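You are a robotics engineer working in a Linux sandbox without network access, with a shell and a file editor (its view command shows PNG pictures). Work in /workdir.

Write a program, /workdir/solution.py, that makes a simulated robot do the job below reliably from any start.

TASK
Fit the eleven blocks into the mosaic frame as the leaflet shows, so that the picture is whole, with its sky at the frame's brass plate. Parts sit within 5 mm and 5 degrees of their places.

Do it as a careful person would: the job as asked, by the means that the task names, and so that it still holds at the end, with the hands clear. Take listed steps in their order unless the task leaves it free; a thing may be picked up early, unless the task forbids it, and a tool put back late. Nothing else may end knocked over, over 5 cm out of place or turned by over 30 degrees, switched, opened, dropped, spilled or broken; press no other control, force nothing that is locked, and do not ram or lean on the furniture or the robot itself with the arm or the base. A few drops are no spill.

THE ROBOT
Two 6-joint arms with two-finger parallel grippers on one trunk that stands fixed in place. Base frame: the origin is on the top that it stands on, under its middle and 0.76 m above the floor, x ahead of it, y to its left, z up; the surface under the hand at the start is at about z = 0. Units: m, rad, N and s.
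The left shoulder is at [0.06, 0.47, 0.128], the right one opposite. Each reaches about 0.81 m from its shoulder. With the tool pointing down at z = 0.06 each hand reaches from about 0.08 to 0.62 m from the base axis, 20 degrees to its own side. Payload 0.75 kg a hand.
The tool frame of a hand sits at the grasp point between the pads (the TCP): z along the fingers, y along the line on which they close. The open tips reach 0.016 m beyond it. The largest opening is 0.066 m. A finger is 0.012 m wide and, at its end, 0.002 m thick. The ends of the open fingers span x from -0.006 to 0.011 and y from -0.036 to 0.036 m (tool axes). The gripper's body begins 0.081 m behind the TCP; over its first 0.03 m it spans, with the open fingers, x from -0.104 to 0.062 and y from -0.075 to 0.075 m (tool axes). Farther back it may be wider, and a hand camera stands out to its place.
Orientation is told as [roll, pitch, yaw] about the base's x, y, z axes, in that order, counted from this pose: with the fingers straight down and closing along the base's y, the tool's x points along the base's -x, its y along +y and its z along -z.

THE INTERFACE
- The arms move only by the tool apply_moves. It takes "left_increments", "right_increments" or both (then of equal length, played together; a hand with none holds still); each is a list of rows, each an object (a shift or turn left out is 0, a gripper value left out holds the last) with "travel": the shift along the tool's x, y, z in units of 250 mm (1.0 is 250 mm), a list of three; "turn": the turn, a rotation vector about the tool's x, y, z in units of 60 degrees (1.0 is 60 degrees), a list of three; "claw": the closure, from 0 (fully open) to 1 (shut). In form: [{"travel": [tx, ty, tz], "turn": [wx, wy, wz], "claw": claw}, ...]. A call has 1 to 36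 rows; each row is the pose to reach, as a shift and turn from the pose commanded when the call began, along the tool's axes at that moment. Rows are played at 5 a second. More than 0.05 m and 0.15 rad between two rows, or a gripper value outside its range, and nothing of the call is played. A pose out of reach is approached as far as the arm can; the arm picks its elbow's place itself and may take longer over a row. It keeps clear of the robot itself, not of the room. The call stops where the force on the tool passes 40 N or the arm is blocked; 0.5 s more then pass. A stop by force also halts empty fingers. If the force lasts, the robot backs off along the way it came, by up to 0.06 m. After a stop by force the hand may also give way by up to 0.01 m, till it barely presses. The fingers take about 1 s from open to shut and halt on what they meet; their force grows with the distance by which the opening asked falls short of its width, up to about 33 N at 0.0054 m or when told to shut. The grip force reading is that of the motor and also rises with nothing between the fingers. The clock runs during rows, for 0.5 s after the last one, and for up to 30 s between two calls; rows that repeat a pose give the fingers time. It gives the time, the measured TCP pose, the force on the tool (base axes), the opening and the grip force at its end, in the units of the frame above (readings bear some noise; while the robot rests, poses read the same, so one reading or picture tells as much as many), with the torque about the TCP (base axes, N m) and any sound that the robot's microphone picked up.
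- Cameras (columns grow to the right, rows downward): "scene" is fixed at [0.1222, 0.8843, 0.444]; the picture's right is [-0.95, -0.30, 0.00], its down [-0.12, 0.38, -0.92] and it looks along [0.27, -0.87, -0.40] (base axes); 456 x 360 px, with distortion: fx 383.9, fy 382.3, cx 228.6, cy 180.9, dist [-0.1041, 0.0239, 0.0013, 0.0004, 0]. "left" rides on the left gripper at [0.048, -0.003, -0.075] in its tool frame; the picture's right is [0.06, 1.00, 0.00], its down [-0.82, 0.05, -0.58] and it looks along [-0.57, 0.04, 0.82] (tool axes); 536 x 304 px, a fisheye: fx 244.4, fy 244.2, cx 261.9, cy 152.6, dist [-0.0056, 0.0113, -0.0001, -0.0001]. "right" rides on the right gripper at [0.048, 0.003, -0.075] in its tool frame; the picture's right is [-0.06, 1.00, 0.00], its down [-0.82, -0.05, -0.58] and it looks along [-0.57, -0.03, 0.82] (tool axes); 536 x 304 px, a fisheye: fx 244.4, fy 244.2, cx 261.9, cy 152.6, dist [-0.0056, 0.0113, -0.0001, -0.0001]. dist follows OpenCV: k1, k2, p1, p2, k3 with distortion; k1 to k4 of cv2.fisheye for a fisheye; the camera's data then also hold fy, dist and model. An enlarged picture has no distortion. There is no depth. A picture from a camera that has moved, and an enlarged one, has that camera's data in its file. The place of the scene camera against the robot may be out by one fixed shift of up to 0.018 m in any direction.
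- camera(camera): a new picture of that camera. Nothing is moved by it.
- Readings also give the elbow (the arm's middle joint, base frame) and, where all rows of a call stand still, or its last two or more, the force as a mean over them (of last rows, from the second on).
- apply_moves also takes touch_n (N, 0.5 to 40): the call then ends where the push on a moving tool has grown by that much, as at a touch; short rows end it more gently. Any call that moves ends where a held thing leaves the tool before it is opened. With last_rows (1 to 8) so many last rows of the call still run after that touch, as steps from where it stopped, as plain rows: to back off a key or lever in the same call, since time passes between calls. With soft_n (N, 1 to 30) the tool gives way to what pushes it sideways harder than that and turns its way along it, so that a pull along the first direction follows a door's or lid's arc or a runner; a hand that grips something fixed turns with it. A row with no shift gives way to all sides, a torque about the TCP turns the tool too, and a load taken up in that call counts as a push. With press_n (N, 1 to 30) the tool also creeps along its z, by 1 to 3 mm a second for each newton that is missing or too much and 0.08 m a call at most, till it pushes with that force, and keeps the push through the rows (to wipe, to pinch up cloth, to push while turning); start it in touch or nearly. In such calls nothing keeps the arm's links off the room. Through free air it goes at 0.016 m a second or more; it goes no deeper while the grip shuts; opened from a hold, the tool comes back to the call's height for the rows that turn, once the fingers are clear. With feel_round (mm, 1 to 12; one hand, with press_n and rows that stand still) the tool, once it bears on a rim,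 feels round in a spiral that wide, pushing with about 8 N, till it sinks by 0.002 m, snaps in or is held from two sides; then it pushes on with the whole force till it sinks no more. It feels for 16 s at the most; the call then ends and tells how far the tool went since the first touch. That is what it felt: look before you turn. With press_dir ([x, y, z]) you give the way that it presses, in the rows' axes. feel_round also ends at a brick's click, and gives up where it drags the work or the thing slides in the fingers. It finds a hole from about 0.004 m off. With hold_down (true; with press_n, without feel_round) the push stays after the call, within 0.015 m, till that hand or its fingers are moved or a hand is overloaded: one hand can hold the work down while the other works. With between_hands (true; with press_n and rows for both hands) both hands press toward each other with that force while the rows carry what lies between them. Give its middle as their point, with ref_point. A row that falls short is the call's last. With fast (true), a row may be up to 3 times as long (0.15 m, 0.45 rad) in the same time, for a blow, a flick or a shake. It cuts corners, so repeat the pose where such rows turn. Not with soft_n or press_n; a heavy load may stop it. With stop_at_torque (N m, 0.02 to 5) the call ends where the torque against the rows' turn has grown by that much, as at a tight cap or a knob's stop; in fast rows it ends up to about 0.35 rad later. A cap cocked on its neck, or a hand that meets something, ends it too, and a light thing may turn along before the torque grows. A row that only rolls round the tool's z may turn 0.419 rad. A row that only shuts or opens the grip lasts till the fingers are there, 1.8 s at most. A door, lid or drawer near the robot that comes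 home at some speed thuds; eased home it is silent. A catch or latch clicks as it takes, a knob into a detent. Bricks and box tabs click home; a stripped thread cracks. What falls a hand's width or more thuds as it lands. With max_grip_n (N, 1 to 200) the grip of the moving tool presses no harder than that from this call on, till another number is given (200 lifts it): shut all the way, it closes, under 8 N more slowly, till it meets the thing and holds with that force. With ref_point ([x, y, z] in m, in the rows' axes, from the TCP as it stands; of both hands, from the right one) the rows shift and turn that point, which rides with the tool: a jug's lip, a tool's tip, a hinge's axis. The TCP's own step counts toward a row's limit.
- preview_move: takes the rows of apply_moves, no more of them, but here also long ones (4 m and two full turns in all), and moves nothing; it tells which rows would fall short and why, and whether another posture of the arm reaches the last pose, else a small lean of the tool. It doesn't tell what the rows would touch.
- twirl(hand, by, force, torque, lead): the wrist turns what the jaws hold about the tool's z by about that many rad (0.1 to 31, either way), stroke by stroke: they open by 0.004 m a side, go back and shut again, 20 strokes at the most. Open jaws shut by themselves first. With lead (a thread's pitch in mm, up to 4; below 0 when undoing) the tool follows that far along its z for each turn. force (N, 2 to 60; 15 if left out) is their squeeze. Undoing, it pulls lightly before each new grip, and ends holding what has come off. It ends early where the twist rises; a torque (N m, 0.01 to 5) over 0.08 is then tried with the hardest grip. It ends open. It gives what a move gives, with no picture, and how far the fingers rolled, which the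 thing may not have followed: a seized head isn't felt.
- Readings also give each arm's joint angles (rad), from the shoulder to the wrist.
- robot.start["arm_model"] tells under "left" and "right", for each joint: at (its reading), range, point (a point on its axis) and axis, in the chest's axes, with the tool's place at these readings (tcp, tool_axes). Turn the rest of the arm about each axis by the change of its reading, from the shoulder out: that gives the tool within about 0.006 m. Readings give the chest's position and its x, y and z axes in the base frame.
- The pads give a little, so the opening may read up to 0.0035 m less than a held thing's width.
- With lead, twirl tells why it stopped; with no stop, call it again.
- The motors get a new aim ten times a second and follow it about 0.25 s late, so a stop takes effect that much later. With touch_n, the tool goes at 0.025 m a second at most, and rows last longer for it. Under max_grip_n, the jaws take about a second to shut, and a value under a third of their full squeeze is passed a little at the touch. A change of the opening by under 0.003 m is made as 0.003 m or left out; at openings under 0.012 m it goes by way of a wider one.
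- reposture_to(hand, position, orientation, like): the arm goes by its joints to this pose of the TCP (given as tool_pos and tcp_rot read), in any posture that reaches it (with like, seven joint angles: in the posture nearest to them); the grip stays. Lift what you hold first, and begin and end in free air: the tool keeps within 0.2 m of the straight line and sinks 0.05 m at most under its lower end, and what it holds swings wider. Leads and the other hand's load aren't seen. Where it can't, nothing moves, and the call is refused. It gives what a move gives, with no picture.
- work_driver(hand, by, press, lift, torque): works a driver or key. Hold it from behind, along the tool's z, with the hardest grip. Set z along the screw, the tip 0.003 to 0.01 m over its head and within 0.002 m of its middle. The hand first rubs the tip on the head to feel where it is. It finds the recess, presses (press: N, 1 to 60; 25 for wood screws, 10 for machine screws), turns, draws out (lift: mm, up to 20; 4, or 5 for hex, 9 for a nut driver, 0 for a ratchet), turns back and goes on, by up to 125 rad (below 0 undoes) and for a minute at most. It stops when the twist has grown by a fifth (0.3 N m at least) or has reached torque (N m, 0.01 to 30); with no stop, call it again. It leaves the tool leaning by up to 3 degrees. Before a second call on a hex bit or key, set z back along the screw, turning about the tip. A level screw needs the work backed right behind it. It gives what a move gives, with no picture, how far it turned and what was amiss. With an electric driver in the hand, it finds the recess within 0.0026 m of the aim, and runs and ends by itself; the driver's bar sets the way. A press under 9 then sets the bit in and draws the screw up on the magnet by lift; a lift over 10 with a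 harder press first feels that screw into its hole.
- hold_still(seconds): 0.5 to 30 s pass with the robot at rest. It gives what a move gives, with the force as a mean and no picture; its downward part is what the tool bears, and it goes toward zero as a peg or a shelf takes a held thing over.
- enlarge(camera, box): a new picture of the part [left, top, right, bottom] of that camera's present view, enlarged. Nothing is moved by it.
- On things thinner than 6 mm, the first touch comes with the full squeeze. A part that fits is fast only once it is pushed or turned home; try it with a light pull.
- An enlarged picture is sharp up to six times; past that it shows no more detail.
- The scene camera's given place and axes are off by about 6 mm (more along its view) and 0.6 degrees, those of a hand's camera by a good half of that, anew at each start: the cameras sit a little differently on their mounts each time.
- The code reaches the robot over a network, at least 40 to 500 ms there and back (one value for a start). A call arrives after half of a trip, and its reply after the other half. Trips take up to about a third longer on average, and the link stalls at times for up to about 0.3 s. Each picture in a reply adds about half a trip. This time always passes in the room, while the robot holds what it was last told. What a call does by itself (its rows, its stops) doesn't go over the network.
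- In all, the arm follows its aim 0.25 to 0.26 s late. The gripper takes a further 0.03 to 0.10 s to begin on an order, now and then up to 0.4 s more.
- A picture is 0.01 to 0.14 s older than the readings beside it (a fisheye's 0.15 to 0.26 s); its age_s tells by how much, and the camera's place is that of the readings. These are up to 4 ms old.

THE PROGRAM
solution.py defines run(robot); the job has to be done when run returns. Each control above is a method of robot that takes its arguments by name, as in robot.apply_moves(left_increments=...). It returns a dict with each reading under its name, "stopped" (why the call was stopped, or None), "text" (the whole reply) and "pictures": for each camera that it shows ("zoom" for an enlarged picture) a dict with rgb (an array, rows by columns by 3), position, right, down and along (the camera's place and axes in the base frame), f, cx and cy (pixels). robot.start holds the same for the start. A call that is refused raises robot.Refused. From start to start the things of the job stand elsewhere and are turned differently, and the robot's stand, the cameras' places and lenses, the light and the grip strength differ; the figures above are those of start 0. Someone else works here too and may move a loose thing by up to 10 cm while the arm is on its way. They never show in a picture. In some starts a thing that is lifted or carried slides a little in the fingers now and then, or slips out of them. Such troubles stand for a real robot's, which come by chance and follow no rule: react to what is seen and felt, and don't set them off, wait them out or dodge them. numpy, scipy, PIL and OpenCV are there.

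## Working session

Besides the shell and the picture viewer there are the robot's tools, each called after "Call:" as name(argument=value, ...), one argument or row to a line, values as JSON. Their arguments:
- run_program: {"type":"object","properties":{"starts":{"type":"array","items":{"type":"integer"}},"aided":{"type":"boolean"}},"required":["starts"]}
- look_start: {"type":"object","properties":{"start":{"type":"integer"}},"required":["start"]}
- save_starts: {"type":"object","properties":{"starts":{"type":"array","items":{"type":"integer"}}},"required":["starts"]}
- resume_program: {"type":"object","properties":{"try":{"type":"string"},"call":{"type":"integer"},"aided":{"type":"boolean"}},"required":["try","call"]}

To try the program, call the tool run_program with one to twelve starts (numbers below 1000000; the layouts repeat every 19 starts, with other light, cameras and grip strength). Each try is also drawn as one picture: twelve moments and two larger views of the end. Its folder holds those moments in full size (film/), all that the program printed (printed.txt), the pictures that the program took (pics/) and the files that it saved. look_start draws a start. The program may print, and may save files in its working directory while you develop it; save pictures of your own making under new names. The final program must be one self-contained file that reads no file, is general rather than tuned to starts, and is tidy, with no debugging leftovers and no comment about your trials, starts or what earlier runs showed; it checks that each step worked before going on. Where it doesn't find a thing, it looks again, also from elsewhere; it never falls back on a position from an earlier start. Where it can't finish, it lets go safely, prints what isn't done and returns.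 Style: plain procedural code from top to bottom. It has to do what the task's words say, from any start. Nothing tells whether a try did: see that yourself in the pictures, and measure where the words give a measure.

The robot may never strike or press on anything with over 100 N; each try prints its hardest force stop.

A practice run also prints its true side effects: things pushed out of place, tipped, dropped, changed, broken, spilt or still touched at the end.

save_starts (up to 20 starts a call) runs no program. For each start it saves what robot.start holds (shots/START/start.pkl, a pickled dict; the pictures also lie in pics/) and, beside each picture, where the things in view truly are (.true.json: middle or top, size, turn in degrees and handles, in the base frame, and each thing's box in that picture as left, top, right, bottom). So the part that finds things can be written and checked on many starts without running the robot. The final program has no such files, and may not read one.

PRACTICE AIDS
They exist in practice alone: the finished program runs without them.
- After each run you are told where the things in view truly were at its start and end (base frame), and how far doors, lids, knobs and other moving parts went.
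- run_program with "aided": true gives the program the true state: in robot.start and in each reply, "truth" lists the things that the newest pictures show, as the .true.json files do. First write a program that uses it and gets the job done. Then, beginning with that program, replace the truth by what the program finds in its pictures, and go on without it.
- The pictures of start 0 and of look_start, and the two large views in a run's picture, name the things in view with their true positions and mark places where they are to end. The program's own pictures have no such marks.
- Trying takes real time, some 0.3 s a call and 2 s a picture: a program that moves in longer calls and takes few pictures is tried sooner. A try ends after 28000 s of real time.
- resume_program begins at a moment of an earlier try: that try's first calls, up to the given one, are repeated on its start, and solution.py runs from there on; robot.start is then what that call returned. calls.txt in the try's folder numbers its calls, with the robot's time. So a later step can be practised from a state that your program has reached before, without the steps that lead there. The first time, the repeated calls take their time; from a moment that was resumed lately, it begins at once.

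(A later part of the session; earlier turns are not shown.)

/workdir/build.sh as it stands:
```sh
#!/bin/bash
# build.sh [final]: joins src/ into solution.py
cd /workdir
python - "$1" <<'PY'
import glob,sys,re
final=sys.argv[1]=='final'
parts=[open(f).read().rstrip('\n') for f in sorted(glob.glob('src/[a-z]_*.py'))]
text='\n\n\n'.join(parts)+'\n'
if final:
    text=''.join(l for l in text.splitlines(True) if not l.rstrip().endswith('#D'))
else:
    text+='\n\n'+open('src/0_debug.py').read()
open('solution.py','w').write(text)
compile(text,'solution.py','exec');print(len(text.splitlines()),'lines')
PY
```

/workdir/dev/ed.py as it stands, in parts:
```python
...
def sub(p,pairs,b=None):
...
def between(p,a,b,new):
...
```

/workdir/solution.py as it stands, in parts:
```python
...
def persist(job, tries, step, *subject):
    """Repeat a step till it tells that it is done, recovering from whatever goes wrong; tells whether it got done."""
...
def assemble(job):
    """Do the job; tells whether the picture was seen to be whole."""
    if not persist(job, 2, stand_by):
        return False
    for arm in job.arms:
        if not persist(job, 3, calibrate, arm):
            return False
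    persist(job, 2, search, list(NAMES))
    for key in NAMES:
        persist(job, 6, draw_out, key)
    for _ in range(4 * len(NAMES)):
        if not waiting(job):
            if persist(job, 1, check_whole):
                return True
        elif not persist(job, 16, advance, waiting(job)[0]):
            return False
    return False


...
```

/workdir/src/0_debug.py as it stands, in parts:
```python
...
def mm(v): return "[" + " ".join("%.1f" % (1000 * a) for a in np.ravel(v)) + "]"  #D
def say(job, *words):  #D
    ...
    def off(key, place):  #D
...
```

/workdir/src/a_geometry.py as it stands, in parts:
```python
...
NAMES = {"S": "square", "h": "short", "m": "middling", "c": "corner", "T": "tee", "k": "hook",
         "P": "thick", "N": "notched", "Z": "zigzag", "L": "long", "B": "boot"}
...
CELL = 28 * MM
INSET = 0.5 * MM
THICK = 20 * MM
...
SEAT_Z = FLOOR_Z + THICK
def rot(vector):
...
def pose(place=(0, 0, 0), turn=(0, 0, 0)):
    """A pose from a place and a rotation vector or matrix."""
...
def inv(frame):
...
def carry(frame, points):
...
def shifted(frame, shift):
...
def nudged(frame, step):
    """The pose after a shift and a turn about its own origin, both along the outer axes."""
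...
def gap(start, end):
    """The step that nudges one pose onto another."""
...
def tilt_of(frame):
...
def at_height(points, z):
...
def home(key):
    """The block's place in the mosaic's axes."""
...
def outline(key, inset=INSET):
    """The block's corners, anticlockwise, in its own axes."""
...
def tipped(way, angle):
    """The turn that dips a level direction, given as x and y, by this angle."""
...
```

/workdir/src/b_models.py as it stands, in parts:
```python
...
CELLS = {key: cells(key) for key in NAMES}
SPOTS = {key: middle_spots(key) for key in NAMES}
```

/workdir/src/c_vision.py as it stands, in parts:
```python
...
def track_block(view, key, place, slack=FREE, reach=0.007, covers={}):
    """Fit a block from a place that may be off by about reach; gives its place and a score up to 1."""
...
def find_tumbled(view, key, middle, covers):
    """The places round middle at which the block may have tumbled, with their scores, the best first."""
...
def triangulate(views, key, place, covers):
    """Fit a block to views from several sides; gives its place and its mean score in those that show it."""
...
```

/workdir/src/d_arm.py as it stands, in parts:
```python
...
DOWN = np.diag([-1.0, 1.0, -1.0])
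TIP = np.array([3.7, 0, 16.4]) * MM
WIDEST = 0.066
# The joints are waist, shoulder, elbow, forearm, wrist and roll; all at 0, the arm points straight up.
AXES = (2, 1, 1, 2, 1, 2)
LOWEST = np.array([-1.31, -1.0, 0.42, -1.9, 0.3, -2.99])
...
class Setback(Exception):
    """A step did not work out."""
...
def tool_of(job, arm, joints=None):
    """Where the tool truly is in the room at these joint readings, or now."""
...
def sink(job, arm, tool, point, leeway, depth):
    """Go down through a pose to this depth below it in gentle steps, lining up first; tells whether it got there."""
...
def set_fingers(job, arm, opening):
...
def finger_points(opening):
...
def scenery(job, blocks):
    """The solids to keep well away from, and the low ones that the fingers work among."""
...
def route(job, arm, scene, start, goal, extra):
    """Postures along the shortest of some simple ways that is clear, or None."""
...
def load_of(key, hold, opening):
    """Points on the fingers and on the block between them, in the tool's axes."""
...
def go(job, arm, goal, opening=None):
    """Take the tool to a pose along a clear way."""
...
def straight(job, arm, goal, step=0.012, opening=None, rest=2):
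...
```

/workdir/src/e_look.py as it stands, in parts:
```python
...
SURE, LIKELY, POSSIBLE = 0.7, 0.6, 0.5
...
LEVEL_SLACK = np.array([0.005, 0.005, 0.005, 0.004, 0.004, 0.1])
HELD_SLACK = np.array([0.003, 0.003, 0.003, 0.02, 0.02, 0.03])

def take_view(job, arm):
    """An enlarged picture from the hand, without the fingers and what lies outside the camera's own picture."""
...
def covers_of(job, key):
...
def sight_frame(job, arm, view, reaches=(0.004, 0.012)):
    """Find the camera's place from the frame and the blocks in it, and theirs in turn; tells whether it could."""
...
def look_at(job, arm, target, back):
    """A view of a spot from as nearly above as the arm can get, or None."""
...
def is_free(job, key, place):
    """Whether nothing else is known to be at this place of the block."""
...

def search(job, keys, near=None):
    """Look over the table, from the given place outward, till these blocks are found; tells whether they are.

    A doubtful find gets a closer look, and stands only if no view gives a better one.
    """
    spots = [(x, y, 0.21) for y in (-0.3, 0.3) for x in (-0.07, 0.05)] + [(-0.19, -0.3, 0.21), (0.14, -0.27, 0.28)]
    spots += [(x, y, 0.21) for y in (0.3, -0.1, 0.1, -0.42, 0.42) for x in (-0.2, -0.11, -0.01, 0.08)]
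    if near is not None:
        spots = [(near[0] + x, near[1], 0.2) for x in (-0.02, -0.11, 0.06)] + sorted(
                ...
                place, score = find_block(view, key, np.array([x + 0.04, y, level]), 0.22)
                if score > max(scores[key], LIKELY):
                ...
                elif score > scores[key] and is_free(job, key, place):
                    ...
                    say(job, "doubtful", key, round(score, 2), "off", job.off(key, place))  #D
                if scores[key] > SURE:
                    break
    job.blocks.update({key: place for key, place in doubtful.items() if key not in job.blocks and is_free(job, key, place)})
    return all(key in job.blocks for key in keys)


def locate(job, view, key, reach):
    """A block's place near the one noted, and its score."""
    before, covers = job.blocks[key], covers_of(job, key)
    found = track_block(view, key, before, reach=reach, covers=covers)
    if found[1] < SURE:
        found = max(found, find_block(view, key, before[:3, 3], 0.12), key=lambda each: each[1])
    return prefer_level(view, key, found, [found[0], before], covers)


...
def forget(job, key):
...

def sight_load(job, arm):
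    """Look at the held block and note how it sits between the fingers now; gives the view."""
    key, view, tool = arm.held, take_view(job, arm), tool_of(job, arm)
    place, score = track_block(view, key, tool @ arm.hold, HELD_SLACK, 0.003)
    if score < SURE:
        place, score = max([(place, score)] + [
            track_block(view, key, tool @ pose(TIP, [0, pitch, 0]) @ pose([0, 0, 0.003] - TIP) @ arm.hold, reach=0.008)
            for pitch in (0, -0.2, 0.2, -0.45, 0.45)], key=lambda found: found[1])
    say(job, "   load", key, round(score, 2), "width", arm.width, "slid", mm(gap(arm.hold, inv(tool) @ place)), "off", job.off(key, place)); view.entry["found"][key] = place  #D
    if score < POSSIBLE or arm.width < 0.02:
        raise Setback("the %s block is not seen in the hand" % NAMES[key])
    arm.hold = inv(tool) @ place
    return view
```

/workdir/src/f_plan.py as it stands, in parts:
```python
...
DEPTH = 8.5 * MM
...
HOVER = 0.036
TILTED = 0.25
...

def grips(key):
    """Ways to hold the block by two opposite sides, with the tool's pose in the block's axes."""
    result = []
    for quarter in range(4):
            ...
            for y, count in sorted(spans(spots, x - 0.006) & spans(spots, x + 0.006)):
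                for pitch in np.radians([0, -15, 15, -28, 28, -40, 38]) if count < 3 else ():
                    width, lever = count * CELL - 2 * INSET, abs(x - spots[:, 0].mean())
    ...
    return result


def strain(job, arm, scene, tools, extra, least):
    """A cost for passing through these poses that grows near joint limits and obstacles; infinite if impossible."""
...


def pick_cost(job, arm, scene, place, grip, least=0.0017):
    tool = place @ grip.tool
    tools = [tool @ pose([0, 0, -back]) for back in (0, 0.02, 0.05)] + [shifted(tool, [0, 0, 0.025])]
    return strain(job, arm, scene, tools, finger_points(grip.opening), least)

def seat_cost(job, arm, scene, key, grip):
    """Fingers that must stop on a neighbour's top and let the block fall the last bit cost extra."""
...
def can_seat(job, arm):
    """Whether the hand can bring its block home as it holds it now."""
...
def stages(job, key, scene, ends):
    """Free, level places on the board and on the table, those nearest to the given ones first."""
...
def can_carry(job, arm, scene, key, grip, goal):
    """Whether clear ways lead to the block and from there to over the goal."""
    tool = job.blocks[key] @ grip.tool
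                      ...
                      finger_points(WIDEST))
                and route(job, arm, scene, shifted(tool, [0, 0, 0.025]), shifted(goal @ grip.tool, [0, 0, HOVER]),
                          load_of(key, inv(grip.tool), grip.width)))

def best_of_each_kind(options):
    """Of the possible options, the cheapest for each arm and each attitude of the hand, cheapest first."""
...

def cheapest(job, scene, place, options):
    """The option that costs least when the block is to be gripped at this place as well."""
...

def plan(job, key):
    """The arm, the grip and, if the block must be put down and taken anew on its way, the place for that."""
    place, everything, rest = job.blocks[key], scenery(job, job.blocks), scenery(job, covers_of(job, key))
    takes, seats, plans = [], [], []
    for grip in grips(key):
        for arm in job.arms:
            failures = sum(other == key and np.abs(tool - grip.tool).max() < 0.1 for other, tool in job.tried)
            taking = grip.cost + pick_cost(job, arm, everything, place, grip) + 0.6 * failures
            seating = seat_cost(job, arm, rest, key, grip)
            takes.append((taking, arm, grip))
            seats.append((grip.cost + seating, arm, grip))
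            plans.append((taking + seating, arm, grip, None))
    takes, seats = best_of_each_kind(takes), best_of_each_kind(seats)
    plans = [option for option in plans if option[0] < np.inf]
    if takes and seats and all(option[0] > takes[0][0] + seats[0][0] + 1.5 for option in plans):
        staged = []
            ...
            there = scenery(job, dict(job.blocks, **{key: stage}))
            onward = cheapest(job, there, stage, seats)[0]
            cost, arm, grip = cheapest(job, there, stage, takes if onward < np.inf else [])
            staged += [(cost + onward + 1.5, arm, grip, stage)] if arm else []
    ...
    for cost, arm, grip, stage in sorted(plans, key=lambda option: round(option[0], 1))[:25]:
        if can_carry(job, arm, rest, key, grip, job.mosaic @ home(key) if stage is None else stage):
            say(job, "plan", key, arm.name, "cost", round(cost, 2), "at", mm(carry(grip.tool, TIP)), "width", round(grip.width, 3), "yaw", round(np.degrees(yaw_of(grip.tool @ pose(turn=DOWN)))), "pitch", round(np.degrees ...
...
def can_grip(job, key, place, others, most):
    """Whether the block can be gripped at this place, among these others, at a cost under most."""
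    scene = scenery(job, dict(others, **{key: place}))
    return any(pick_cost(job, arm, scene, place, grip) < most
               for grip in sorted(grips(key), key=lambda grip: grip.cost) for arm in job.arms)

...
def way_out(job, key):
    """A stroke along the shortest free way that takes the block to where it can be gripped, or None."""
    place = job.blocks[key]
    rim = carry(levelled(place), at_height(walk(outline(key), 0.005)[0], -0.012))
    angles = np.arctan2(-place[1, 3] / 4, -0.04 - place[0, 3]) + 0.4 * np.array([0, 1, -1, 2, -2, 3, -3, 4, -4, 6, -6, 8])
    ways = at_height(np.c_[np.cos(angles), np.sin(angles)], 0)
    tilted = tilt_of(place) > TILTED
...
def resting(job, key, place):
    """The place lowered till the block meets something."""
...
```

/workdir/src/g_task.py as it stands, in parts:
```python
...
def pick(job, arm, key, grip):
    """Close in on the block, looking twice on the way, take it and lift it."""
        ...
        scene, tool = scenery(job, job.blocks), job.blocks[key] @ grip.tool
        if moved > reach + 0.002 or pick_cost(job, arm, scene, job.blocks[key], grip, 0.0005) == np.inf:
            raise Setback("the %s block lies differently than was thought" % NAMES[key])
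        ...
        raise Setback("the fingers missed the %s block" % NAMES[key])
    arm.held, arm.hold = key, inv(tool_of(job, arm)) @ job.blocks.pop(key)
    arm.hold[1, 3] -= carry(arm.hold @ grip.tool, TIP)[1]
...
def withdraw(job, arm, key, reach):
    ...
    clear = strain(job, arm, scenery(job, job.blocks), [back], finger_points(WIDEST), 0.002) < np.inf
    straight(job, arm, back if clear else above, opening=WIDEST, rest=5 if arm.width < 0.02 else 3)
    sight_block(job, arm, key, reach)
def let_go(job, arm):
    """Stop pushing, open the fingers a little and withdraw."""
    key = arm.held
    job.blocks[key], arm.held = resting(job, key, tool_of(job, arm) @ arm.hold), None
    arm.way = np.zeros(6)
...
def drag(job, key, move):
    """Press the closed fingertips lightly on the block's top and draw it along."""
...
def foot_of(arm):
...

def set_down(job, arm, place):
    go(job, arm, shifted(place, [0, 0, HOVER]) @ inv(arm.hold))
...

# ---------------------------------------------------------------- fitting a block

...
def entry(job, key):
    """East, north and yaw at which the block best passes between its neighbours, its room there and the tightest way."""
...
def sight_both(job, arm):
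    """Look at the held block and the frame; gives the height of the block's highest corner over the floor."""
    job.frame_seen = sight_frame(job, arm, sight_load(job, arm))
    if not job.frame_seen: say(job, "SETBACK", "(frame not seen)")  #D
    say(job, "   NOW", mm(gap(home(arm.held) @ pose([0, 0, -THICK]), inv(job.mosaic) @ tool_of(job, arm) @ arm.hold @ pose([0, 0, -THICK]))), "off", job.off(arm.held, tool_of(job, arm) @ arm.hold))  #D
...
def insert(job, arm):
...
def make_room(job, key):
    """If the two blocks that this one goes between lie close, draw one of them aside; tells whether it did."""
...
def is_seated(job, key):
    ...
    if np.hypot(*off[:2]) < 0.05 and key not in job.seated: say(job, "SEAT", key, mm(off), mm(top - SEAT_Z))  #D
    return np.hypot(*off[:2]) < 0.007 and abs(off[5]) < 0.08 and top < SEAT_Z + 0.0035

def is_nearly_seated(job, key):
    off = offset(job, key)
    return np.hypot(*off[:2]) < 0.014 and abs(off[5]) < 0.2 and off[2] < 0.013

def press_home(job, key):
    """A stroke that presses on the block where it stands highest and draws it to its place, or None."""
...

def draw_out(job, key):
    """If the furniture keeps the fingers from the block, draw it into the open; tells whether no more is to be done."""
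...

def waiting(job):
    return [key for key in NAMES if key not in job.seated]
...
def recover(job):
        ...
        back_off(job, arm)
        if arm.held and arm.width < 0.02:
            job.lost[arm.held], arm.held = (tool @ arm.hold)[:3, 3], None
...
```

```bash
cd /workdir; cp -r src bak/031; cd dev; cat ed.py; cat > e50.py <<'EOF'
from ed import *
F='f_plan.py'
sub(F,'''def grips(key):
    """Ways to hold the block by two opposite sides, with the tool's pose in the block's axes."""
''','''def new_grip(tip, turn, width, cost, spare=0.015, least=0.0017):
    """A grip, with the tool's pose in the block's axes and the least room that the open fingers need."""
    return SimpleNamespace(tool=pose(tip, turn) @ pose(-TIP), width=width, cost=cost, least=least,
                           opening=min(width + spare, WIDEST))


def side_grips(key, pitches=(0, -15, 15, -28, 28, -40, 38)):
    """Ways to hold the block by two opposite sides; at a pitch over 90 degrees the hand comes from its back."""
''')
between(F,'''                for pitch in np.radians([0, -15''','''def strain(''','''                for pitch in np.radians(pitches) if count < 3 else ():
                    slant, depth = np.arcsin(np.sin(pitch)), DEPTH - 0.004 * abs(np.arcsin(np.sin(pitch)))
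                    cost = [20, 8] @ np.abs([x, y] - spots.mean(0)) + (3.5 if slant < 0 else 2.5) * slant ** 2
                    result.append(new_grip(turn @ [x, y, -depth if np.cos(pitch) > 0 else depth - THICK],
                                           turn @ rot([0, pitch, 0]) @ DOWN, count * CELL - 2 * INSET, cost))
    return result


def face_grips(key, place):
    """Ways to hold a block that leans or stands by its print and its back; in the last, one finger wedges in."""
    result, uphill = [], place[2, :3] * [1, 1, 0] / np.sin(tilt_of(place))
    spots = at_height(SPOTS[key], -THICK / 2)
    for spot in spots[spots @ uphill > (spots @ uphill).max() - 0.02]:
        lever = np.linalg.norm(np.cross(spot - np.r_[CELLS[key].mean(0), -THICK / 2], uphill))
        tip = spot + (CELL / 2 - INSET - DEPTH) * uphill
        for across in (np.eye(3)[2], -np.eye(3)[2]):
            for pitch in np.radians([0, -15, 15, -28, 28]):
                turn = np.c_[np.cross(uphill, across), across, -uphill] @ rot([0, pitch, 0])
                for roll, spare, least in ((0, 0.015, 0.0017), (-0.25, 0.015, 0.0017), (0.25, 0.015, 0.0017),
                                           (0.25, 0.008, -0.002)):
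                    result.append(new_grip(tip, turn @ rot([roll * across[2], 0, 0]), THICK,
                                           1 + 20 * lever + 3 * pitch ** 2 + 3 * abs(roll) + (least < 0), spare, least))
    return result


def grips(key, place):
    """Ways to hold the block as it lies."""
    if tilt_of(place) > np.pi - TILTED:
        return side_grips(key, (135, 225))
    return ((side_grips(key) if tilt_of(place) < ASKEW else [])
            + (face_grips(key, place) if tilt_of(place) > TILTED else []))


def is_upright(tool):
    """Whether a tool with this pose in the block's axes holds it by its sides, from above its print."""
    return abs(tool[2, 1]) < 0.5 and tool[2, 2] < 0


def squared(tool):
    """The tool's pose in the block's axes once the pads have turned the block flat against them."""
    return nudged(tool @ pose(TIP), np.r_[0, 0, 0, np.cross(tool[:3, 1], tool[:3, 1].round())]) @ pose(-TIP)


def release(key, place, tool):
    """Where a tool with this pose in the block's axes lets go of it to leave it at a level place.

    Held by its faces, the block is stood aslant on an edge, so that it falls on its
    back. Held from its back, it is stood on a side, to be taken by its faces next.
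    """
    if is_upright(tool):
        return place @ tool
    tool = squared(tool)
    way = np.r_[tool[:2, 2], 0] / np.hypot(*tool[:2, 2])
    edge = max(at_height(outline(key), -THICK), key=lambda corner: corner @ way)
    angle, back = (0.79, 0) if abs(tool[2, 1]) > 0.5 else (np.pi / 2, 0.025)
    return place @ pose(edge - back * way, tipped(way, angle)) @ pose(-edge) @ tool


''')
sub(F,'''def pick_cost(job, arm, scene, place, grip, least=0.0017):
    tool = place @ grip.tool
''','''def pick_cost(job, arm, scene, tool, grip, slack=0):
''')
sub(F,'finger_points(grip.opening), least)','finger_points(grip.opening), grip.least - slack)')
sub(F,'''    """Whether clear ways lead to the block and from there to over the goal."""''','''    """Whether clear ways lead to the block and from there to over the tool's goal."""''')
sub(F,'''shifted(goal @ grip.tool, [0, 0, HOVER]),
                          load_of(key, inv(grip.tool), grip.width)))''','''shifted(goal, [0, 0, HOVER]),
                          load_of(key, inv(squared(grip.tool)), grip.width)))''')
between(F,'def cheapest(','def plan(','''def cheapest(job, scene, key, place, options):
    """The option that costs least when the block is to be let go or gripped at this place as well."""
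    best = (np.inf, None, None)
    for cost, arm, grip in options:
        if cost < best[0]:
            cost += pick_cost(job, arm, scene, release(key, place, grip.tool), grip)
            best = min(best, (cost, arm, grip), key=lambda option: option[0])
    return best


''')
between(F,'''    takes, seats, plans = [], [], []''','''    plans = [option for''','''    takes, seats, plans = [], [], []
    for grip in grips(key, place):
        for arm in job.arms:
            failures = sum(other == key and np.abs(tool - grip.tool).max() < 0.1 for other, tool in job.tried)
            taking = grip.cost + pick_cost(job, arm, everything, place @ grip.tool, grip) + 0.6 * failures
            takes.append((taking, arm, grip))
            if taking < np.inf and is_upright(grip.tool):
                plans.append((taking + seat_cost(job, arm, rest, key, grip), arm, grip, None))
    seats = [(grip.cost + seat_cost(job, arm, rest, key, grip), arm, grip)
             for grip in side_grips(key) for arm in job.arms]
    takes, seats = best_of_each_kind(takes), best_of_each_kind(seats)
''')
sub(F,'onward = cheapest(job, there, stage, seats)[0]','onward = cheapest(job, there, key, stage, seats)[0]')
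sub(F,'cheapest(job, there, stage, takes if','cheapest(job, rest, key, stage, takes if')
sub(F,'''        if can_carry(job, arm, rest, key, grip, job.mosaic @ home(key) if stage is None else stage):''','''        goal = release(key, job.mosaic @ home(key) if stage is None else stage, grip.tool)
        if can_carry(job, arm, rest, key, grip, goal):''')
sub(F,'''    """Whether the block can be gripped at this place, among these others, at a cost under most."""''','''    """Whether the block can be gripped by its sides at this place, among these others, at a cost under most."""''')
sub(F,'''pick_cost(job, arm, scene, place, grip) < most
               for grip in sorted(grips(key),''','''pick_cost(job, arm, scene, place @ grip.tool, grip) < most
               for grip in sorted(side_grips(key),''')
sub(F,'''    place = job.blocks[key]
    rim = carry(''','''    place = job.blocks[key]
    if tilt_of(place) > ASKEW:
        return None
    rim = carry(''')

G='g_task.py'
sub(G,'pick_cost(job, arm, scene, job.blocks[key], grip, 0.0005)','pick_cost(job, arm, scene, tool, grip, 0.0012)')
sub(G,'''key, inv(tool_of(job, arm)) @ job.blocks.pop(key)''','''key, inv(squared(inv(job.blocks.pop(key)) @ tool_of(job, arm)))''')
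between(G,'def set_down(','# ---------------------------------------------------------------- fitting','''def let_fall(job, arm):
    """Open the fingers and draw them out along their length; the block is to be looked for after that."""
    tool = tool_of(job, arm)
    job.lost[arm.held], arm.held = (tool @ arm.hold)[:3, 3], None
    set_fingers(job, arm, min(arm.width + 0.012, WIDEST))
    straight(job, arm, tool @ pose([0, 0, -0.045]))


def set_down(job, arm, tool):
    """Put the held block down where it is when the tool has this pose."""
    place = tool @ arm.hold
    go(job, arm, shifted(tool, [0, 0, HOVER]))
    sight_load(job, arm)
    straight(job, arm, shifted(place, [0, 0, 0.007]) @ inv(arm.hold))
    sink(job, arm, place @ inv(arm.hold), foot_of(arm), 0.004, 0)
    if is_upright(inv(arm.hold)):
        let_go(job, arm)
    else:
        let_fall(job, arm)


def put_aside(job, arm):
    """Set the held block down on the nearest free place, else where it is."""
    key, tool, scene = arm.held, tool_of(job, arm), scenery(job, job.blocks)
    grip, load = new_grip(TIP, np.eye(3), arm.width, 0), load_of(key, arm.hold, arm.width)
    for stage in stages(job, key, scene, [tool @ arm.hold]):
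        goal = release(key, stage, inv(arm.hold))
        if pick_cost(job, arm, scene, goal, grip) < 0.5 and route(job, arm, scene, tool, shifted(goal, [0, 0, HOVER]), load):
            break
    else:
        goal = resting(job, key, tool @ arm.hold) @ inv(arm.hold)
    set_down(job, arm, goal)


''')
sub(G,'''    job.frame_seen = sight_frame(job, arm, sight_load(job, arm))
''','''    view = sight_load(job, arm)
    if view is None:
        raise Setback("the %s block is not seen in the hand" % NAMES[arm.held])
    job.frame_seen = sight_frame(job, arm, view)
''')
sub(G,'''    return np.hypot(*off[:2]) < 0.007 and abs(off[5]) < 0.08 and top < SEAT_Z + 0.0035''','''    return is_nearly_seated(job, key) and np.hypot(*off[:2]) < 0.007 and abs(off[5]) < 0.08 and top < SEAT_Z + 0.0035''')
sub(G,'''abs(off[5]) < 0.2 and off[2] < 0.013''','''abs(off[5]) < 0.2 and off[2] < 0.013 and tilt_of(job.blocks[key]) < ASKEW''')
between(G,'def draw_out(','def waiting(','''def take_on(job, key, arm, grip, stage):
    """Carry out a plan: take the block and put it down on its way, or fit it."""
    pick(job, arm, key, grip)
    if stage is not None:
        set_down(job, arm, release(key, stage, inv(arm.hold)))
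    elif can_seat(job, arm):
        insert(job, arm)


def draw_out(job, key):
    """If the furniture keeps the fingers from the block, get it into the open; tells whether no more is to be done."""
    for arm in job.arms:
        if arm.held:
            put_aside(job, arm)
    if not search(job, [key], job.lost.get(key)) or can_grip(job, key, job.blocks[key], {}, np.inf):
        return True
    steps = plan(job, key) if tilt_of(job.blocks[key]) > TILTED else None
    move = None if steps else way_out(job, key)
    if steps:
        take_on(job, key, *steps)
    elif move:
        drag(job, key, move)
    return not steps and not move


def carry_on(job, arm, key):
    """Go on with the block that a hand still holds: try again to fit it, or put it down to take it anew."""
    if sight_load(job, arm) and arm.held == key and job.attempts[key] % 4 < 3 and can_seat(job, arm):
        insert(job, arm)
    else:
        job.attempts[arm.held] += 1
        put_aside(job, arm)


def move_on(job, key):
    """Fit a loose block, or do what has to come first: make room for it, draw it along or put it somewhere handier."""
    nearly = is_nearly_seated(job, key)
    if not nearly and make_room(job, key):
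        return
    job.presses[key] += nearly
    steps = None if nearly and job.presses[key] % 3 else plan(job, key)
    if steps:
        take_on(job, key, *steps)
        return
    move = press_home(job, key) if nearly else way_out(job, key)
    if move is None:
        forget(job, key)
        raise Setback("the %s block can be neither gripped nor drawn" % NAMES[key])
    drag(job, key, move)


''')
sub(G,'if arm.held and arm.width < 0.02:','if arm.held and arm.width < EMPTY:')
sub(G,'rest=5 if arm.width < 0.02 else 3','rest=5 if arm.width < EMPTY else 3')
sub('d_arm.py','WIDEST = 0.066\n','WIDEST = 0.066\nEMPTY = 0.012  # fingers that are closer than this hold no block\n')

E='e_look.py'
between(E,'def sight_load(',None,'''def sight_load(job, arm):
    """Check that the block is still held and note how it sits between the fingers; gives the view if that shows it."""
    key, tool = arm.held, tool_of(job, arm)
    if arm.width < EMPTY:
        raise Setback("the %s block has left the hand" % NAMES[key])
    if not is_upright(inv(arm.hold)):
        return None
    view, tool = take_view(job, arm), tool_of(job, arm)
    place, score = track_block(view, key, tool @ arm.hold, HELD_SLACK, 0.003)
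    if score < SURE:
        place, score = max([(place, score)] + [
            track_block(view, key, tool @ pose(TIP, [0, pitch, 0]) @ pose([0, 0, 0.003] - TIP) @ arm.hold, reach=0.008)
            for pitch in (0, -0.2, 0.2, -0.45, 0.45)], key=lambda found: found[1])
    say(job, "   load", key, round(score, 2), "width", arm.width, "slid", mm(gap(arm.hold, inv(tool) @ place)), "off", job.off(key, place)); view.entry["found"][key] = place  #D
    if score < POSSIBLE:
        return None
    arm.hold = inv(tool) @ place
    return view
''')
sub(E,'''    key, tool = arm.held, tool_of(job, arm)
    if arm.width < EMPTY''','''    key = arm.held
    if arm.width < EMPTY''')
sub(E,'''    before, covers = job.blocks[key], covers_of(job, key)
''','''    before, covers = job.blocks[key], covers_of(job, key)
    if tilt_of(before) > ASKEW:
        return track_block(view, key, before, TUMBLED_SLACK, reach, covers)
''')
sub(E,'HELD_SLACK =','TUMBLED_SLACK = np.array([0.005, 0.005, 0.0002, 0.01, 0.01, 0.1])\nHELD_SLACK =')
sub(E,'''def search(job, keys''','''def seek_tumbled(job, arm, key, view, middle):
    """Where the view hints that the block lies with its print aside or down, look from all round; gives place and score."""
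    covers = covers_of(job, key)
    hints = [place for place, score in find_tumbled(view, key, middle, covers) if score > LIKELY and is_free(job, key, place)]
    if not hints:
        return None, 0
    spot = [*carry(hints[0], [0, 0, -THICK / 2])[:2], 0.03]
    views = [look_at(job, arm, np.add(spot, [x, y, 0]), 0.15)
             for x, y in ((-0.01, 0), (-0.04, 0.12), (-0.14, 0), (-0.04, -0.12))]
    views = [each for each in views if each] + [view]
    hints += [place for place, _ in find_tumbled(views[0], key, np.array(spot), covers)[:8]]
    found = [triangulate(views, key, place, covers) for place in hints[:4] + hints[-8:]]
    say(job, "tumbled", key, len(views), [(round(s, 2), job.off(key, p)) for p, s in sorted(found, key=lambda each: -each[1])[:4]])  #D
    return max(found, key=lambda each: each[1])


def search(job, keys''')
sub(E,'''                if scores[key] > SURE:
                    break
''','''                if scores[key] > SURE:
                    break
            if near is not None and scores[key] < SURE:
                place, score = seek_tumbled(job, arm, key, view, np.array([x + 0.02, y, 0.035]))
                if score > max(scores[key], LIKELY):
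                    job.blocks[key], scores[key] = place, score
''')
EOF
python e50.py; cd ..; ./build.sh
```

```text
def _p(p): return '/workdir/src/'+p+('' if p.endswith('.py') else '.py')
def sub(p,pairs,b=None):
    p=_p(p);s=open(p).read()
    for a,b in (pairs if b is None else [(pairs,b)]):
        assert s.count(a)==1,(p,a,s.count(a));s=s.replace(a,b)
    open(p,'w').write(s)
def between(p,a,b,new):
    p=_p(p);s=open(p).read();i=s.index(a);j=s.index(b,i) if b else len(s);open(p,'w').write(s[:i]+new+s[j:])
2118 lines
```

```bash
cd /workdir; cat > dev/h_right.py <<'EOF'


def righten(job, key):
    for arm in job.arms:
        if arm.held: put_aside(job, arm)
    if not search(job, [key], job.lost.get(key)): raise Setback("not found " + key)
    say(job, "STATE", key, round(np.degrees(tilt_of(job.blocks[key]))), job.off(key, job.blocks[key]))
    if tilt_of(job.blocks[key]) < TILTED: return True
    steps = plan(job, key)
    if not steps:
        say(job, "SETBACK", "no plan", key); return True
    if is_upright(steps[1].tool): return True
    take_on(job, key, *steps)
    return False


def assemble(job):
    persist(job, 2, stand_by)
    for arm in job.arms: persist(job, 3, calibrate, arm)
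    persist(job, 2, search, list(NAMES))
    rng = np.random.default_rng(int(job.robot.start["pictures"]["left"]["rgb"].sum()))
    for key in rng.permutation(list(NAMES))[:6]:
        key = str(key)
        job.lost.pop(key, None)
        persist(job, 2, tumble, key, rng)
        if key in job.lost: say(job, "RESULT", key, persist(job, 6, righten, key))
    return False
EOF
./build.sh; sed -i 's/for _ in range(4 \* len(NAMES)):/for _ in range(0):/' solution.py
```

```text
2118 lines
```

Call:
run_program(
  starts=[115,134,153,172],
  aided=true,
)

```text
start 115: the program ran to its end; ended at 304 s after 110 calls; force stops 0; side effects: none; picture: runs/032_start115/film.png
truly, at the start (base frame, m): square mosaic block middle [0.279, -0.428, 0.015], turned 165.0 degrees; short mosaic block middle [0.365, -0.362, 0.019], turned -102.0 degrees; middling mosaic block middle [0.479, -0.317, 0.015], turned 0.0 degrees; corner mosaic block middle [0.267, -0.269, 0.019], turned -126.0 degrees; hook mosaic block middle [0.292, -0.185, 0.019], turned -89.0 degrees; tee mosaic block middle [0.419, 0.17, 0.019], turned 95.0 degrees; notched mosaic block middle [0.275, 0.28, 0.019], turned -67.0 degrees; thick mosaic block middle [0.431, -0.208, 0.019], turned 72.0 degrees; long mosaic block middle [0.269, 0.395, 0.019], turned 45.0 degrees; zigzag mosaic block middle [0.275, 0.176, 0.019], turned -65.0 degrees; boot mosaic block middle [0.408, 0.273, 0.019], turned 90.0 degrees; drying box door middle [0.501, -0.226, 0.127], turned to -0.0 degrees (shut 0.0, open 110.0); mosaic frame middle [0.35, 0.0, 0.021], turned -90.0 degrees; mosaic leaflet middle [0.555, 0.18, 0.143], turned -90.0 degrees; mosaic work board middle [0.35, 0.0, 0.008], turned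 -90.0 degrees; drying box knob middle [0.494, -0.404, 0.08], turned to -35.0 degrees (shut -35.0, open 35.0)
truly, at the end (base frame, m): square mosaic block middle [0.279, -0.428, 0.015], turned 165.0 degrees; short mosaic block middle [0.365, -0.362, 0.019], turned -102.0 degrees; middling mosaic block middle [0.482, -0.307, 0.014], turned 0.0 degrees; corner mosaic block middle [0.267, -0.269, 0.019], turned -126.0 degrees; hook mosaic block middle [0.292, -0.185, 0.019], turned -89.0 degrees; tee mosaic block middle [0.419, 0.17, 0.019], turned 95.0 degrees; notched mosaic block middle [0.275, 0.28, 0.019], turned -67.0 degrees; thick mosaic block middle [0.431, -0.208, 0.019], turned 72.0 degrees; long mosaic block middle [0.269, 0.395, 0.019], turned 45.0 degrees; zigzag mosaic block middle [0.275, 0.176, 0.019], turned -65.0 degrees; boot mosaic block middle [0.408, 0.273, 0.019], turned 90.0 degrees; paint cup middle [0.42, 0.45, 0.03], turned -90.0 degrees; drying box plug middle [0.42, -0.598, 0.16], turned 180.0 degrees; drying box knob middle [0.494, -0.404, 0.08], turned to -35.0 degrees (shut -35.0, open 35.0); drying box door middle [0.501, -0.226, 0.127], turned to -0.0 degrees (shut 0.0, open 110.0); glue bowl middle [0.42, 0.565, 0.021], turned -90.0 degrees
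truly, parts that move: drying box door turns from 0 (shut) to 110 (open) degrees: -0 at the start, -0 to -0 on the way, -0 at the end; drying box knob turns from -35 (shut) to 35 (open) degrees: -35 at the start, -35 to -35 on the way, -35 at the end
98 SETBACK the middling block is not where it was
Not done: the picture was not seen whole. Blocks not in place: square, short, middling, corner, tee, hook, thick, notched, zigzag, long, boot. Last trouble: the middling block is not where it was.
110 END  worst 0.0 mm 0.0 deg

start 134: the program ran to its end; ended at 205 s after 67 calls; force stops 0; side effects: none; picture: runs/032_start134/film.png
truly, at the start (base frame, m): square mosaic block middle [0.279, -0.428, 0.015], turned 165.0 degrees; short mosaic block middle [0.365, -0.362, 0.019], turned -102.0 degrees; middling mosaic block middle [0.479, -0.317, 0.015], turned 0.0 degrees; corner mosaic block middle [0.267, -0.269, 0.019], turned -126.0 degrees; hook mosaic block middle [0.292, -0.185, 0.019], turned -89.0 degrees; tee mosaic block middle [0.419, 0.17, 0.019], turned 95.0 degrees; notched mosaic block middle [0.275, 0.28, 0.019], turned -67.0 degrees; thick mosaic block middle [0.431, -0.208, 0.019], turned 72.0 degrees; long mosaic block middle [0.269, 0.395, 0.019], turned 45.0 degrees; zigzag mosaic block middle [0.275, 0.176, 0.019], turned -65.0 degrees; boot mosaic block middle [0.408, 0.273, 0.019], turned 90.0 degrees; mosaic leaflet middle [0.555, 0.18, 0.143], turned -90.0 degrees; drying box door middle [0.501, -0.226, 0.127], turned to -0.0 degrees (shut 0.0, open 110.0); mosaic frame middle [0.35, 0.0, 0.021], turned -90.0 degrees; mosaic work board middle [0.35, 0.0, 0.008], turned -90.0 degrees; paint cup middle [0.42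, 0.45, 0.03], turned -90.0 degrees
truly, at the end (base frame, m): square mosaic block middle [0.279, -0.428, 0.015], turned 165.0 degrees; short mosaic block middle [0.365, -0.362, 0.019], turned -102.0 degrees; middling mosaic block middle [0.462, -0.311, 0.023], turned 14.0 degrees; corner mosaic block middle [0.267, -0.269, 0.019], turned -126.0 degrees; hook mosaic block middle [0.292, -0.185, 0.019], turned -89.0 degrees; tee mosaic block middle [0.419, 0.17, 0.019], turned 95.0 degrees; notched mosaic block middle [0.275, 0.28, 0.019], turned -67.0 degrees; thick mosaic block middle [0.431, -0.208, 0.019], turned 72.0 degrees; long mosaic block middle [0.269, 0.395, 0.019], turned 45.0 degrees; zigzag mosaic block middle [0.275, 0.176, 0.019], turned -65.0 degrees; boot mosaic block middle [0.408, 0.273, 0.019], turned 90.0 degrees; paint cup middle [0.42, 0.45, 0.03], turned -90.0 degrees; drying box plug middle [0.42, -0.598, 0.16], turned 180.0 degrees; drying box knob middle [0.494, -0.404, 0.08], turned to -35.0 degrees (shut -35.0, open 35.0); drying box door middle [0.501, -0.226, 0.127], turned to -0.0 degrees (shut 0.0, open 110.0); glue bowl middle [0.42, 0.565, 0.021], turned -90.0 degrees
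truly, parts that move: drying box door turns from 0 (shut) to 110 (open) degrees: -0 at the start, -0 to -0 on the way, -0 at the end; drying box knob turns from -35 (shut) to 35 (open) degrees: -35 at the start, -35 to -35 on the way, -35 at the end
40 SETBACK the middling block lies differently than was thought
54 SETBACK the middling block is not where it was
Not done: the picture was not seen whole. Blocks not in place: square, short, middling, corner, tee, hook, thick, notched, zigzag, long, boot. Last trouble: the middling block is not where it was.
67 END  worst 0.0 mm 0.0 deg

start 153: the program ran to its end; ended at 207 s after 63 calls; force stops 0; side effects: none; picture: runs/032_start153/film.png
truly, at the start (base frame, m): square mosaic block middle [0.279, -0.428, 0.015], turned 165.0 degrees; short mosaic block middle [0.365, -0.362, 0.019], turned -102.0 degrees; middling mosaic block middle [0.479, -0.317, 0.015], turned 0.0 degrees; corner mosaic block middle [0.267, -0.269, 0.019], turned -126.0 degrees; hook mosaic block middle [0.292, -0.185, 0.019], turned -89.0 degrees; tee mosaic block middle [0.419, 0.17, 0.019], turned 95.0 degrees; notched mosaic block middle [0.275, 0.28, 0.019], turned -67.0 degrees; thick mosaic block middle [0.431, -0.208, 0.019], turned 72.0 degrees; long mosaic block middle [0.269, 0.395, 0.019], turned 45.0 degrees; zigzag mosaic block middle [0.275, 0.176, 0.019], turned -65.0 degrees; boot mosaic block middle [0.408, 0.273, 0.019], turned 90.0 degrees; mosaic leaflet middle [0.555, 0.18, 0.143], turned -90.0 degrees; drying box door middle [0.501, -0.226, 0.127], turned to -0.0 degrees (shut 0.0, open 110.0); mosaic frame middle [0.35, 0.0, 0.021], turned -90.0 degrees; mosaic work board middle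 [0.35, 0.0, 0.008], turned -90.0 degrees; paint cup middle [0.42, 0.45, 0.03], turned -90.0 degrees
truly, at the end (base frame, m): square mosaic block middle [0.279, -0.428, 0.015], turned 165.0 degrees; short mosaic block middle [0.365, -0.362, 0.019], turned -102.0 degrees; middling mosaic block middle [0.46, -0.312, 0.023], turned -4.0 degrees; corner mosaic block middle [0.267, -0.269, 0.019], turned -126.0 degrees; hook mosaic block middle [0.292, -0.185, 0.019], turned -89.0 degrees; tee mosaic block middle [0.419, 0.17, 0.019], turned 95.0 degrees; notched mosaic block middle [0.275, 0.28, 0.019], turned -67.0 degrees; thick mosaic block middle [0.431, -0.208, 0.019], turned 72.0 degrees; long mosaic block middle [0.269, 0.395, 0.019], turned 45.0 degrees; zigzag mosaic block middle [0.275, 0.176, 0.019], turned -65.0 degrees; boot mosaic block middle [0.408, 0.273, 0.019], turned 90.0 degrees; paint cup middle [0.42, 0.45, 0.03], turned -90.0 degrees; drying box plug middle [0.42, -0.598, 0.16], turned 180.0 degrees; drying box knob middle [0.494, -0.404, 0.08], turned to -35.0 degrees (shut -35.0, open 35.0); drying box door middle [0.501, -0.226, 0.127], turned to -0.0 degrees (shut 0.0, open 110.0); glue bowl middle [0.42, 0.565, 0.021], turned -90.0 degrees
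truly, parts that move: drying box door turns from 0 (shut) to 110 (open) degrees: -0 at the start, -0 to -0 on the way, -0 at the end; drying box knob turns from -35 (shut) to 35 (open) degrees: -35 at the start, -35 to -35 on the way, -35 at the end
38 SETBACK the middling block lies differently than was thought
51 SETBACK the middling block is not where it was
Not done: the picture was not seen whole. Blocks not in place: square, short, middling, corner, tee, hook, thick, notched, zigzag, long, boot. Last trouble: the middling block is not where it was.
63 END  worst 0.0 mm 0.0 deg

start 172: the program ran to its end; ended at 214 s after 84 calls; force stops 0; side effects: none; picture: runs/032_start172/film.png
truly, at the start (base frame, m): square mosaic block middle [0.279, -0.428, 0.015], turned 165.0 degrees; short mosaic block middle [0.365, -0.362, 0.019], turned -102.0 degrees; middling mosaic block middle [0.479, -0.317, 0.015], turned 0.0 degrees; corner mosaic block middle [0.267, -0.269, 0.019], turned -126.0 degrees; hook mosaic block middle [0.292, -0.185, 0.019], turned -89.0 degrees; tee mosaic block middle [0.419, 0.17, 0.019], turned 95.0 degrees; notched mosaic block middle [0.275, 0.28, 0.019], turned -67.0 degrees; thick mosaic block middle [0.431, -0.208, 0.019], turned 72.0 degrees; long mosaic block middle [0.269, 0.395, 0.019], turned 45.0 degrees; zigzag mosaic block middle [0.275, 0.176, 0.019], turned -65.0 degrees; boot mosaic block middle [0.408, 0.273, 0.019], turned 90.0 degrees; drying box door middle [0.501, -0.226, 0.127], turned to -0.0 degrees (shut 0.0, open 110.0); mosaic frame middle [0.35, 0.0, 0.021], turned -90.0 degrees; mosaic work board middle [0.35, 0.0, 0.008], turned -90.0 degrees; mosaic leaflet middle [0.555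, 0.18, 0.143], turned -90.0 degrees; drying box knob middle [0.494, -0.404, 0.08], turned to -35.0 degrees (shut -35.0, open 35.0)
truly, at the end (base frame, m): square mosaic block middle [0.279, -0.428, 0.015], turned 165.0 degrees; short mosaic block middle [0.365, -0.362, 0.019], turned -102.0 degrees; middling mosaic block middle [0.395, -0.277, 0.019], turned 1.0 degrees; corner mosaic block middle [0.25, -0.285, 0.019], turned -127.0 degrees; hook mosaic block middle [0.292, -0.185, 0.019], turned -89.0 degrees; tee mosaic block middle [0.419, 0.17, 0.019], turned 95.0 degrees; notched mosaic block middle [0.275, 0.28, 0.019], turned -67.0 degrees; thick mosaic block middle [0.431, -0.208, 0.019], turned 72.0 degrees; long mosaic block middle [0.269, 0.395, 0.019], turned 45.0 degrees; zigzag mosaic block middle [0.275, 0.176, 0.019], turned -65.0 degrees; boot mosaic block middle [0.408, 0.273, 0.019], turned 90.0 degrees; paint cup middle [0.42, 0.45, 0.03], turned -90.0 degrees; drying box plug middle [0.42, -0.598, 0.16], turned 180.0 degrees; drying box knob middle [0.494, -0.404, 0.08], turned to -35.0 degrees (shut -35.0, open 35.0); drying box door middle [0.501, -0.226, 0.127], turned to -0.0 degrees (shut 0.0, open 110.0); glue bowl middle [0.42, 0.565, 0.021], turned -90.0 degrees
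truly, parts that move: drying box door turns from 0 (shut) to 110 (open) degrees: -0 at the start, -0 to -0 on the way, -0 at the end; drying box knob turns from -35 (shut) to 35 (open) degrees: -35 at the start, -35 to -35 on the way, -35 at the end
Not done: the picture was not seen whole. Blocks not in place: square, short, middling, corner, tee, hook, thick, notched, zigzag, long, boot. Last trouble: none.
84 END  worst 0.0 mm 0.0 deg
```

```bash
cd /workdir; for s in 115 134 153 172; do echo == $s; grep -v "inch\|found\|frame\|mount\|calibrated" runs/032_start$s/say.txt | cut -c1-330; done
```

```text
== 115
27 79s doubtful m 0.59 off [2.6 -0.2 -3.2] yaw 2.7 tilt 35.9/33
84 212s stroke m right cost 1.59 spot [-6.0 13.7 0.0] shift [-9.7 -1.0 2.5 -50.6 42.9 2.5] axis [ 0.6  -0.22 -0.77] x [ 0.72 -0.26  0.64]
88 228s   sight m 0.64 moved [-2.4 -0.5 7.7 22.2 -87.2 -58.1] off [0.9 -0.2 4.0] yaw -0.3 tilt 30.8/33
92 236s   pressed [4.0 -1.0 -1.4 3.8 -9.1 -6.8] [3.6, 1.2, 6.8]
94 246s   dragged [-50.6 42.9 2.5] [-50.0 42.5 -11.5 144.3 393.2 1.2] [6.7, 4.0, -2.7]
98 250s   sight m 0.24 moved [-120.4 103.8 -2.3 -828.8 -21.4 -3009.7] off [-168.0 136.5 3.8] yaw -179.2 tilt 0.0/90
98 250s SETBACK the middling block is not where it was
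109 281s tumbled m 5 [(np.float64(0.69), '[0.9 0.0 2.7] yaw -1.3 tilt 83.4/90'), (np.float64(0.69), '[0.9 0.0 2.7] yaw -1.3 tilt 83.4/90'), (np.float64(0.69), '[0.9 0.0 2.7] yaw -1.9 tilt 83.4/90'), (np.float64(0.69), '[0.9 0.0 2.7] yaw -1.9 tilt 83.4/90')]
110 304s END  worst 0.0 mm 0.0 deg
== 134
37 110s plan m right cost 5.37 at [-5.0 28.2 -10.0] width 0.02 yaw 88 pitch 0 stage [-180.0 -120.0 20.0 0.0 0.0 2094.4]
40 122s   sight m 0.72 moved [6.6 3.9 -8.7 45.6 22.4 92.5] off [5.1 2.4 -4.5] yaw 5.4 tilt 30.6/33
40 122s SETBACK the middling block lies differently than was thought
41 124s stroke m right cost 1.6 spot [-5.9 14.8 0.0] shift [-10.3 0.4 2.9 -51.5 44.0 2.9] axis [ 0.63 -0.11 -0.77] x [ 0.75 -0.13  0.64]
44 133s   sight m 0.65 moved [-5.2 -3.9 5.5 -75.2 8.7 -80.6] off [-0.2 -1.7 1.1] yaw -0.4 tilt 31.0/33
48 141s   pressed [3.8 1.7 -0.4 -1.5 -10.3 6.0] [2.5, -0.7, 7.0]
50 150s   dragged [-51.5 44.0 2.9] [-50.0 43.6 -9.7 71.5 412.9 1.0] [3.6, 2.0, -1.2]
54 155s   sight m 0.28 moved [-119.1 102.9 -0.5 -834.1 -17.1 -3004.3] off [-148.6 139.3 -5.9] yaw 167.0 tilt 0.0/90
54 155s SETBACK the middling block is not where it was
66 184s tumbled m 5 [(np.float64(0.77), '[2.0 -0.7 -1.3] yaw -29.6 tilt 90.6/90'), (np.float64(0.77), '[2.0 -0.7 -1.3] yaw -29.6 tilt 90.6/90'), (np.float64(0.77), '[2.0 -0.7 -1.3] yaw -29.6 tilt 90.6/90'), (np.float64(0.77), '[2.0 -0.7 -1.3] yaw -29.6 tilt 90.6/90')]
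67 205s END  worst 0.0 mm 0.0 deg
== 153
27 78s doubtful m 0.58 off [-3.6 0.5 4.3] yaw -0.5 tilt 28.0/33
35 111s plan m right cost 5.38 at [-5.0 13.7 -10.0] width 0.02 yaw 78 pitch 0 stage [-180.0 -240.0 20.0 0.0 0.0 2618.0]
38 124s   sight m 0.71 moved [6.8 1.0 -5.8 60.0 -8.2 39.2] off [3.7 2.2 -2.2] yaw 2.7 tilt 30.3/33
38 124s SETBACK the middling block lies differently than was thought
39 126s stroke m right cost 1.56 spot [-6.0 14.4 0.0] shift [-10.4 0.2 3.0 -51.4 43.9 3.0] axis [ 0.6  -0.22 -0.77] x [ 0.72 -0.26  0.64]
41 134s   sight m 0.6 moved [-2.9 -1.7 5.0 -19.0 6.3 -32.4] off [0.7 0.4 2.7] yaw 0.6 tilt 30.7/33
45 142s   pressed [2.8 0.6 -1.5 1.7 -8.2 3.4] [2.1, -0.4, 8.2]
47 152s   dragged [-51.4 43.9 3.0] [-50.4 42.8 -10.9 139.9 396.0 -1.9] [6.1, 5.3, -1.4]
51 156s   sight m 0.29 moved [-13.7 -117.3 -18.9 386.8 -576.5 1288.0] off [-39.7 -77.1 -22.6] yaw 80.6 tilt 6.6/90
51 156s SETBACK the middling block is not where it was
62 186s tumbled m 5 [(np.float64(0.74), '[-1.2 1.1 -0.2] yaw -0.3 tilt 91.4/90'), (np.float64(0.74), '[-1.3 1.1 -0.2] yaw -0.3 tilt 91.4/90'), (np.float64(0.74), '[-1.2 1.1 -0.2] yaw -0.3 tilt 91.4/90'), (np.float64(0.74), '[-1.2 1.1 -0.2] yaw -0.3 tilt 91.4/90')]
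63 207s END  worst 0.0 mm 0.0 deg
== 172
35 104s stroke m right cost 1.88 spot [-6.0 13.8 0.0] shift [-10.5 -0.1 1.1 -53.7 -41.8 1.1] axis [ 0.7  -0.12 -0.71] x [ 0.7  -0.12  0.71]
38 119s   sight m 0.67 moved [-0.2 3.2 -1.7 6.2 43.0 10.8] off [-1.0 -0.9 0.2] yaw -0.7 tilt 31.2/33
42 127s   pressed [4.0 0.2 0.7 5.0 -15.1 2.9] [3.1, 1.3, 8.5]
44 136s   dragged [-53.7 -41.8 1.1] [-52.7 -40.3 -13.7 38.2 207.4 3.6] [0.5, 0.3, -5.3]
48 140s   sight m 0.84 moved [55.5 38.6 -3.2 15.2 79.4 -5.6] off [0.1 -0.9 -1.4] yaw 0.3 tilt 35.8/35
48 140s stroke m right cost 1.77 spot [-6.0 14.0 0.0] shift [-9.7 0.2 2.5 -50.2 44.4 2.5] axis [ 0.6  -0.22 -0.77] x [ 0.72 -0.26  0.64]
50 146s   sight m 0.64 moved [-1.1 0.5 2.5 -15.1 -45.0 -10.4] off [-0.6 -0.6 0.8] yaw -0.6 tilt 33.2/35
54 154s   pressed [4.2 0.1 -0.9 3.9 -15.4 1.4] [2.9, 0.4, 6.8]
56 163s   dragged [-50.2 44.4 2.5] [-39.1 38.6 0.2 152.6 365.5 -8.9] [6.5, -0.6, 7.4]
60 167s   sight m 0.86 moved [7.2 -10.4 1.2 0.7 -579.6 11.4] off [-0.1 -1.5 -1.1] yaw 0.1 tilt 0.0/0
60 167s stroke m right cost 0.7 spot [4.0 -0.3 0.0] shift [-34.8 3.5 1.0] axis [ 0.34 -0.06 -0.94] x [ 0.93 -0.16  0.34]
62 172s   sight m 0.81 moved [-0.5 0.3 -0.4 -0.1 -0.1 -0.8] off [-0.6 -1.3 -1.5] yaw 0.0 tilt 0.0/0
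66 179s   pressed [3.6 0.8 1.8 5.1 -16.6 3.8] [-2.4, -0.5, 14.0]
67 183s   dragged [-34.8 3.5 1.0] [-22.3 3.0 1.6 29.0 17.8 -6.5] [8.3, 0.9, 10.7]
71 188s   sight m 0.77 moved [11.9 -0.7 -0.5 -0.2 0.0 15.7] off [-0.5 -1.5 -1.0] yaw -0.1 tilt 0.0/0
71 188s stroke m right cost 0.3 spot [3.9 -0.7 0.0] shift [-34.4 6.4 1.0] axis [ 0.2  -0.04 -0.98] x [ 0.96 -0.17  0.21]
73 191s   sight m 0.88 moved [-0.3 0.0 -0.1 -0.1 0.1 1.1] off [-0.8 -1.5 -1.0] yaw -0.0 tilt 0.0/0
77 197s   pressed [2.4 0.6 1.2 6.7 -15.8 7.3] [-2.5, -0.2, 15.7]
78 202s   dragged [-34.4 6.4 1.0] [-22.3 5.4 1.2 15.5 -39.2 -6.4] [9.3, 2.7, 9.8]
82 206s   sight m 0.9 moved [11.4 -0.8 -0.9 -0.0 0.0 25.9] off [-0.8 -0.9 -0.9] yaw 0.5 tilt 0.0/0
84 214s END  worst 0.0 mm 0.0 deg
```

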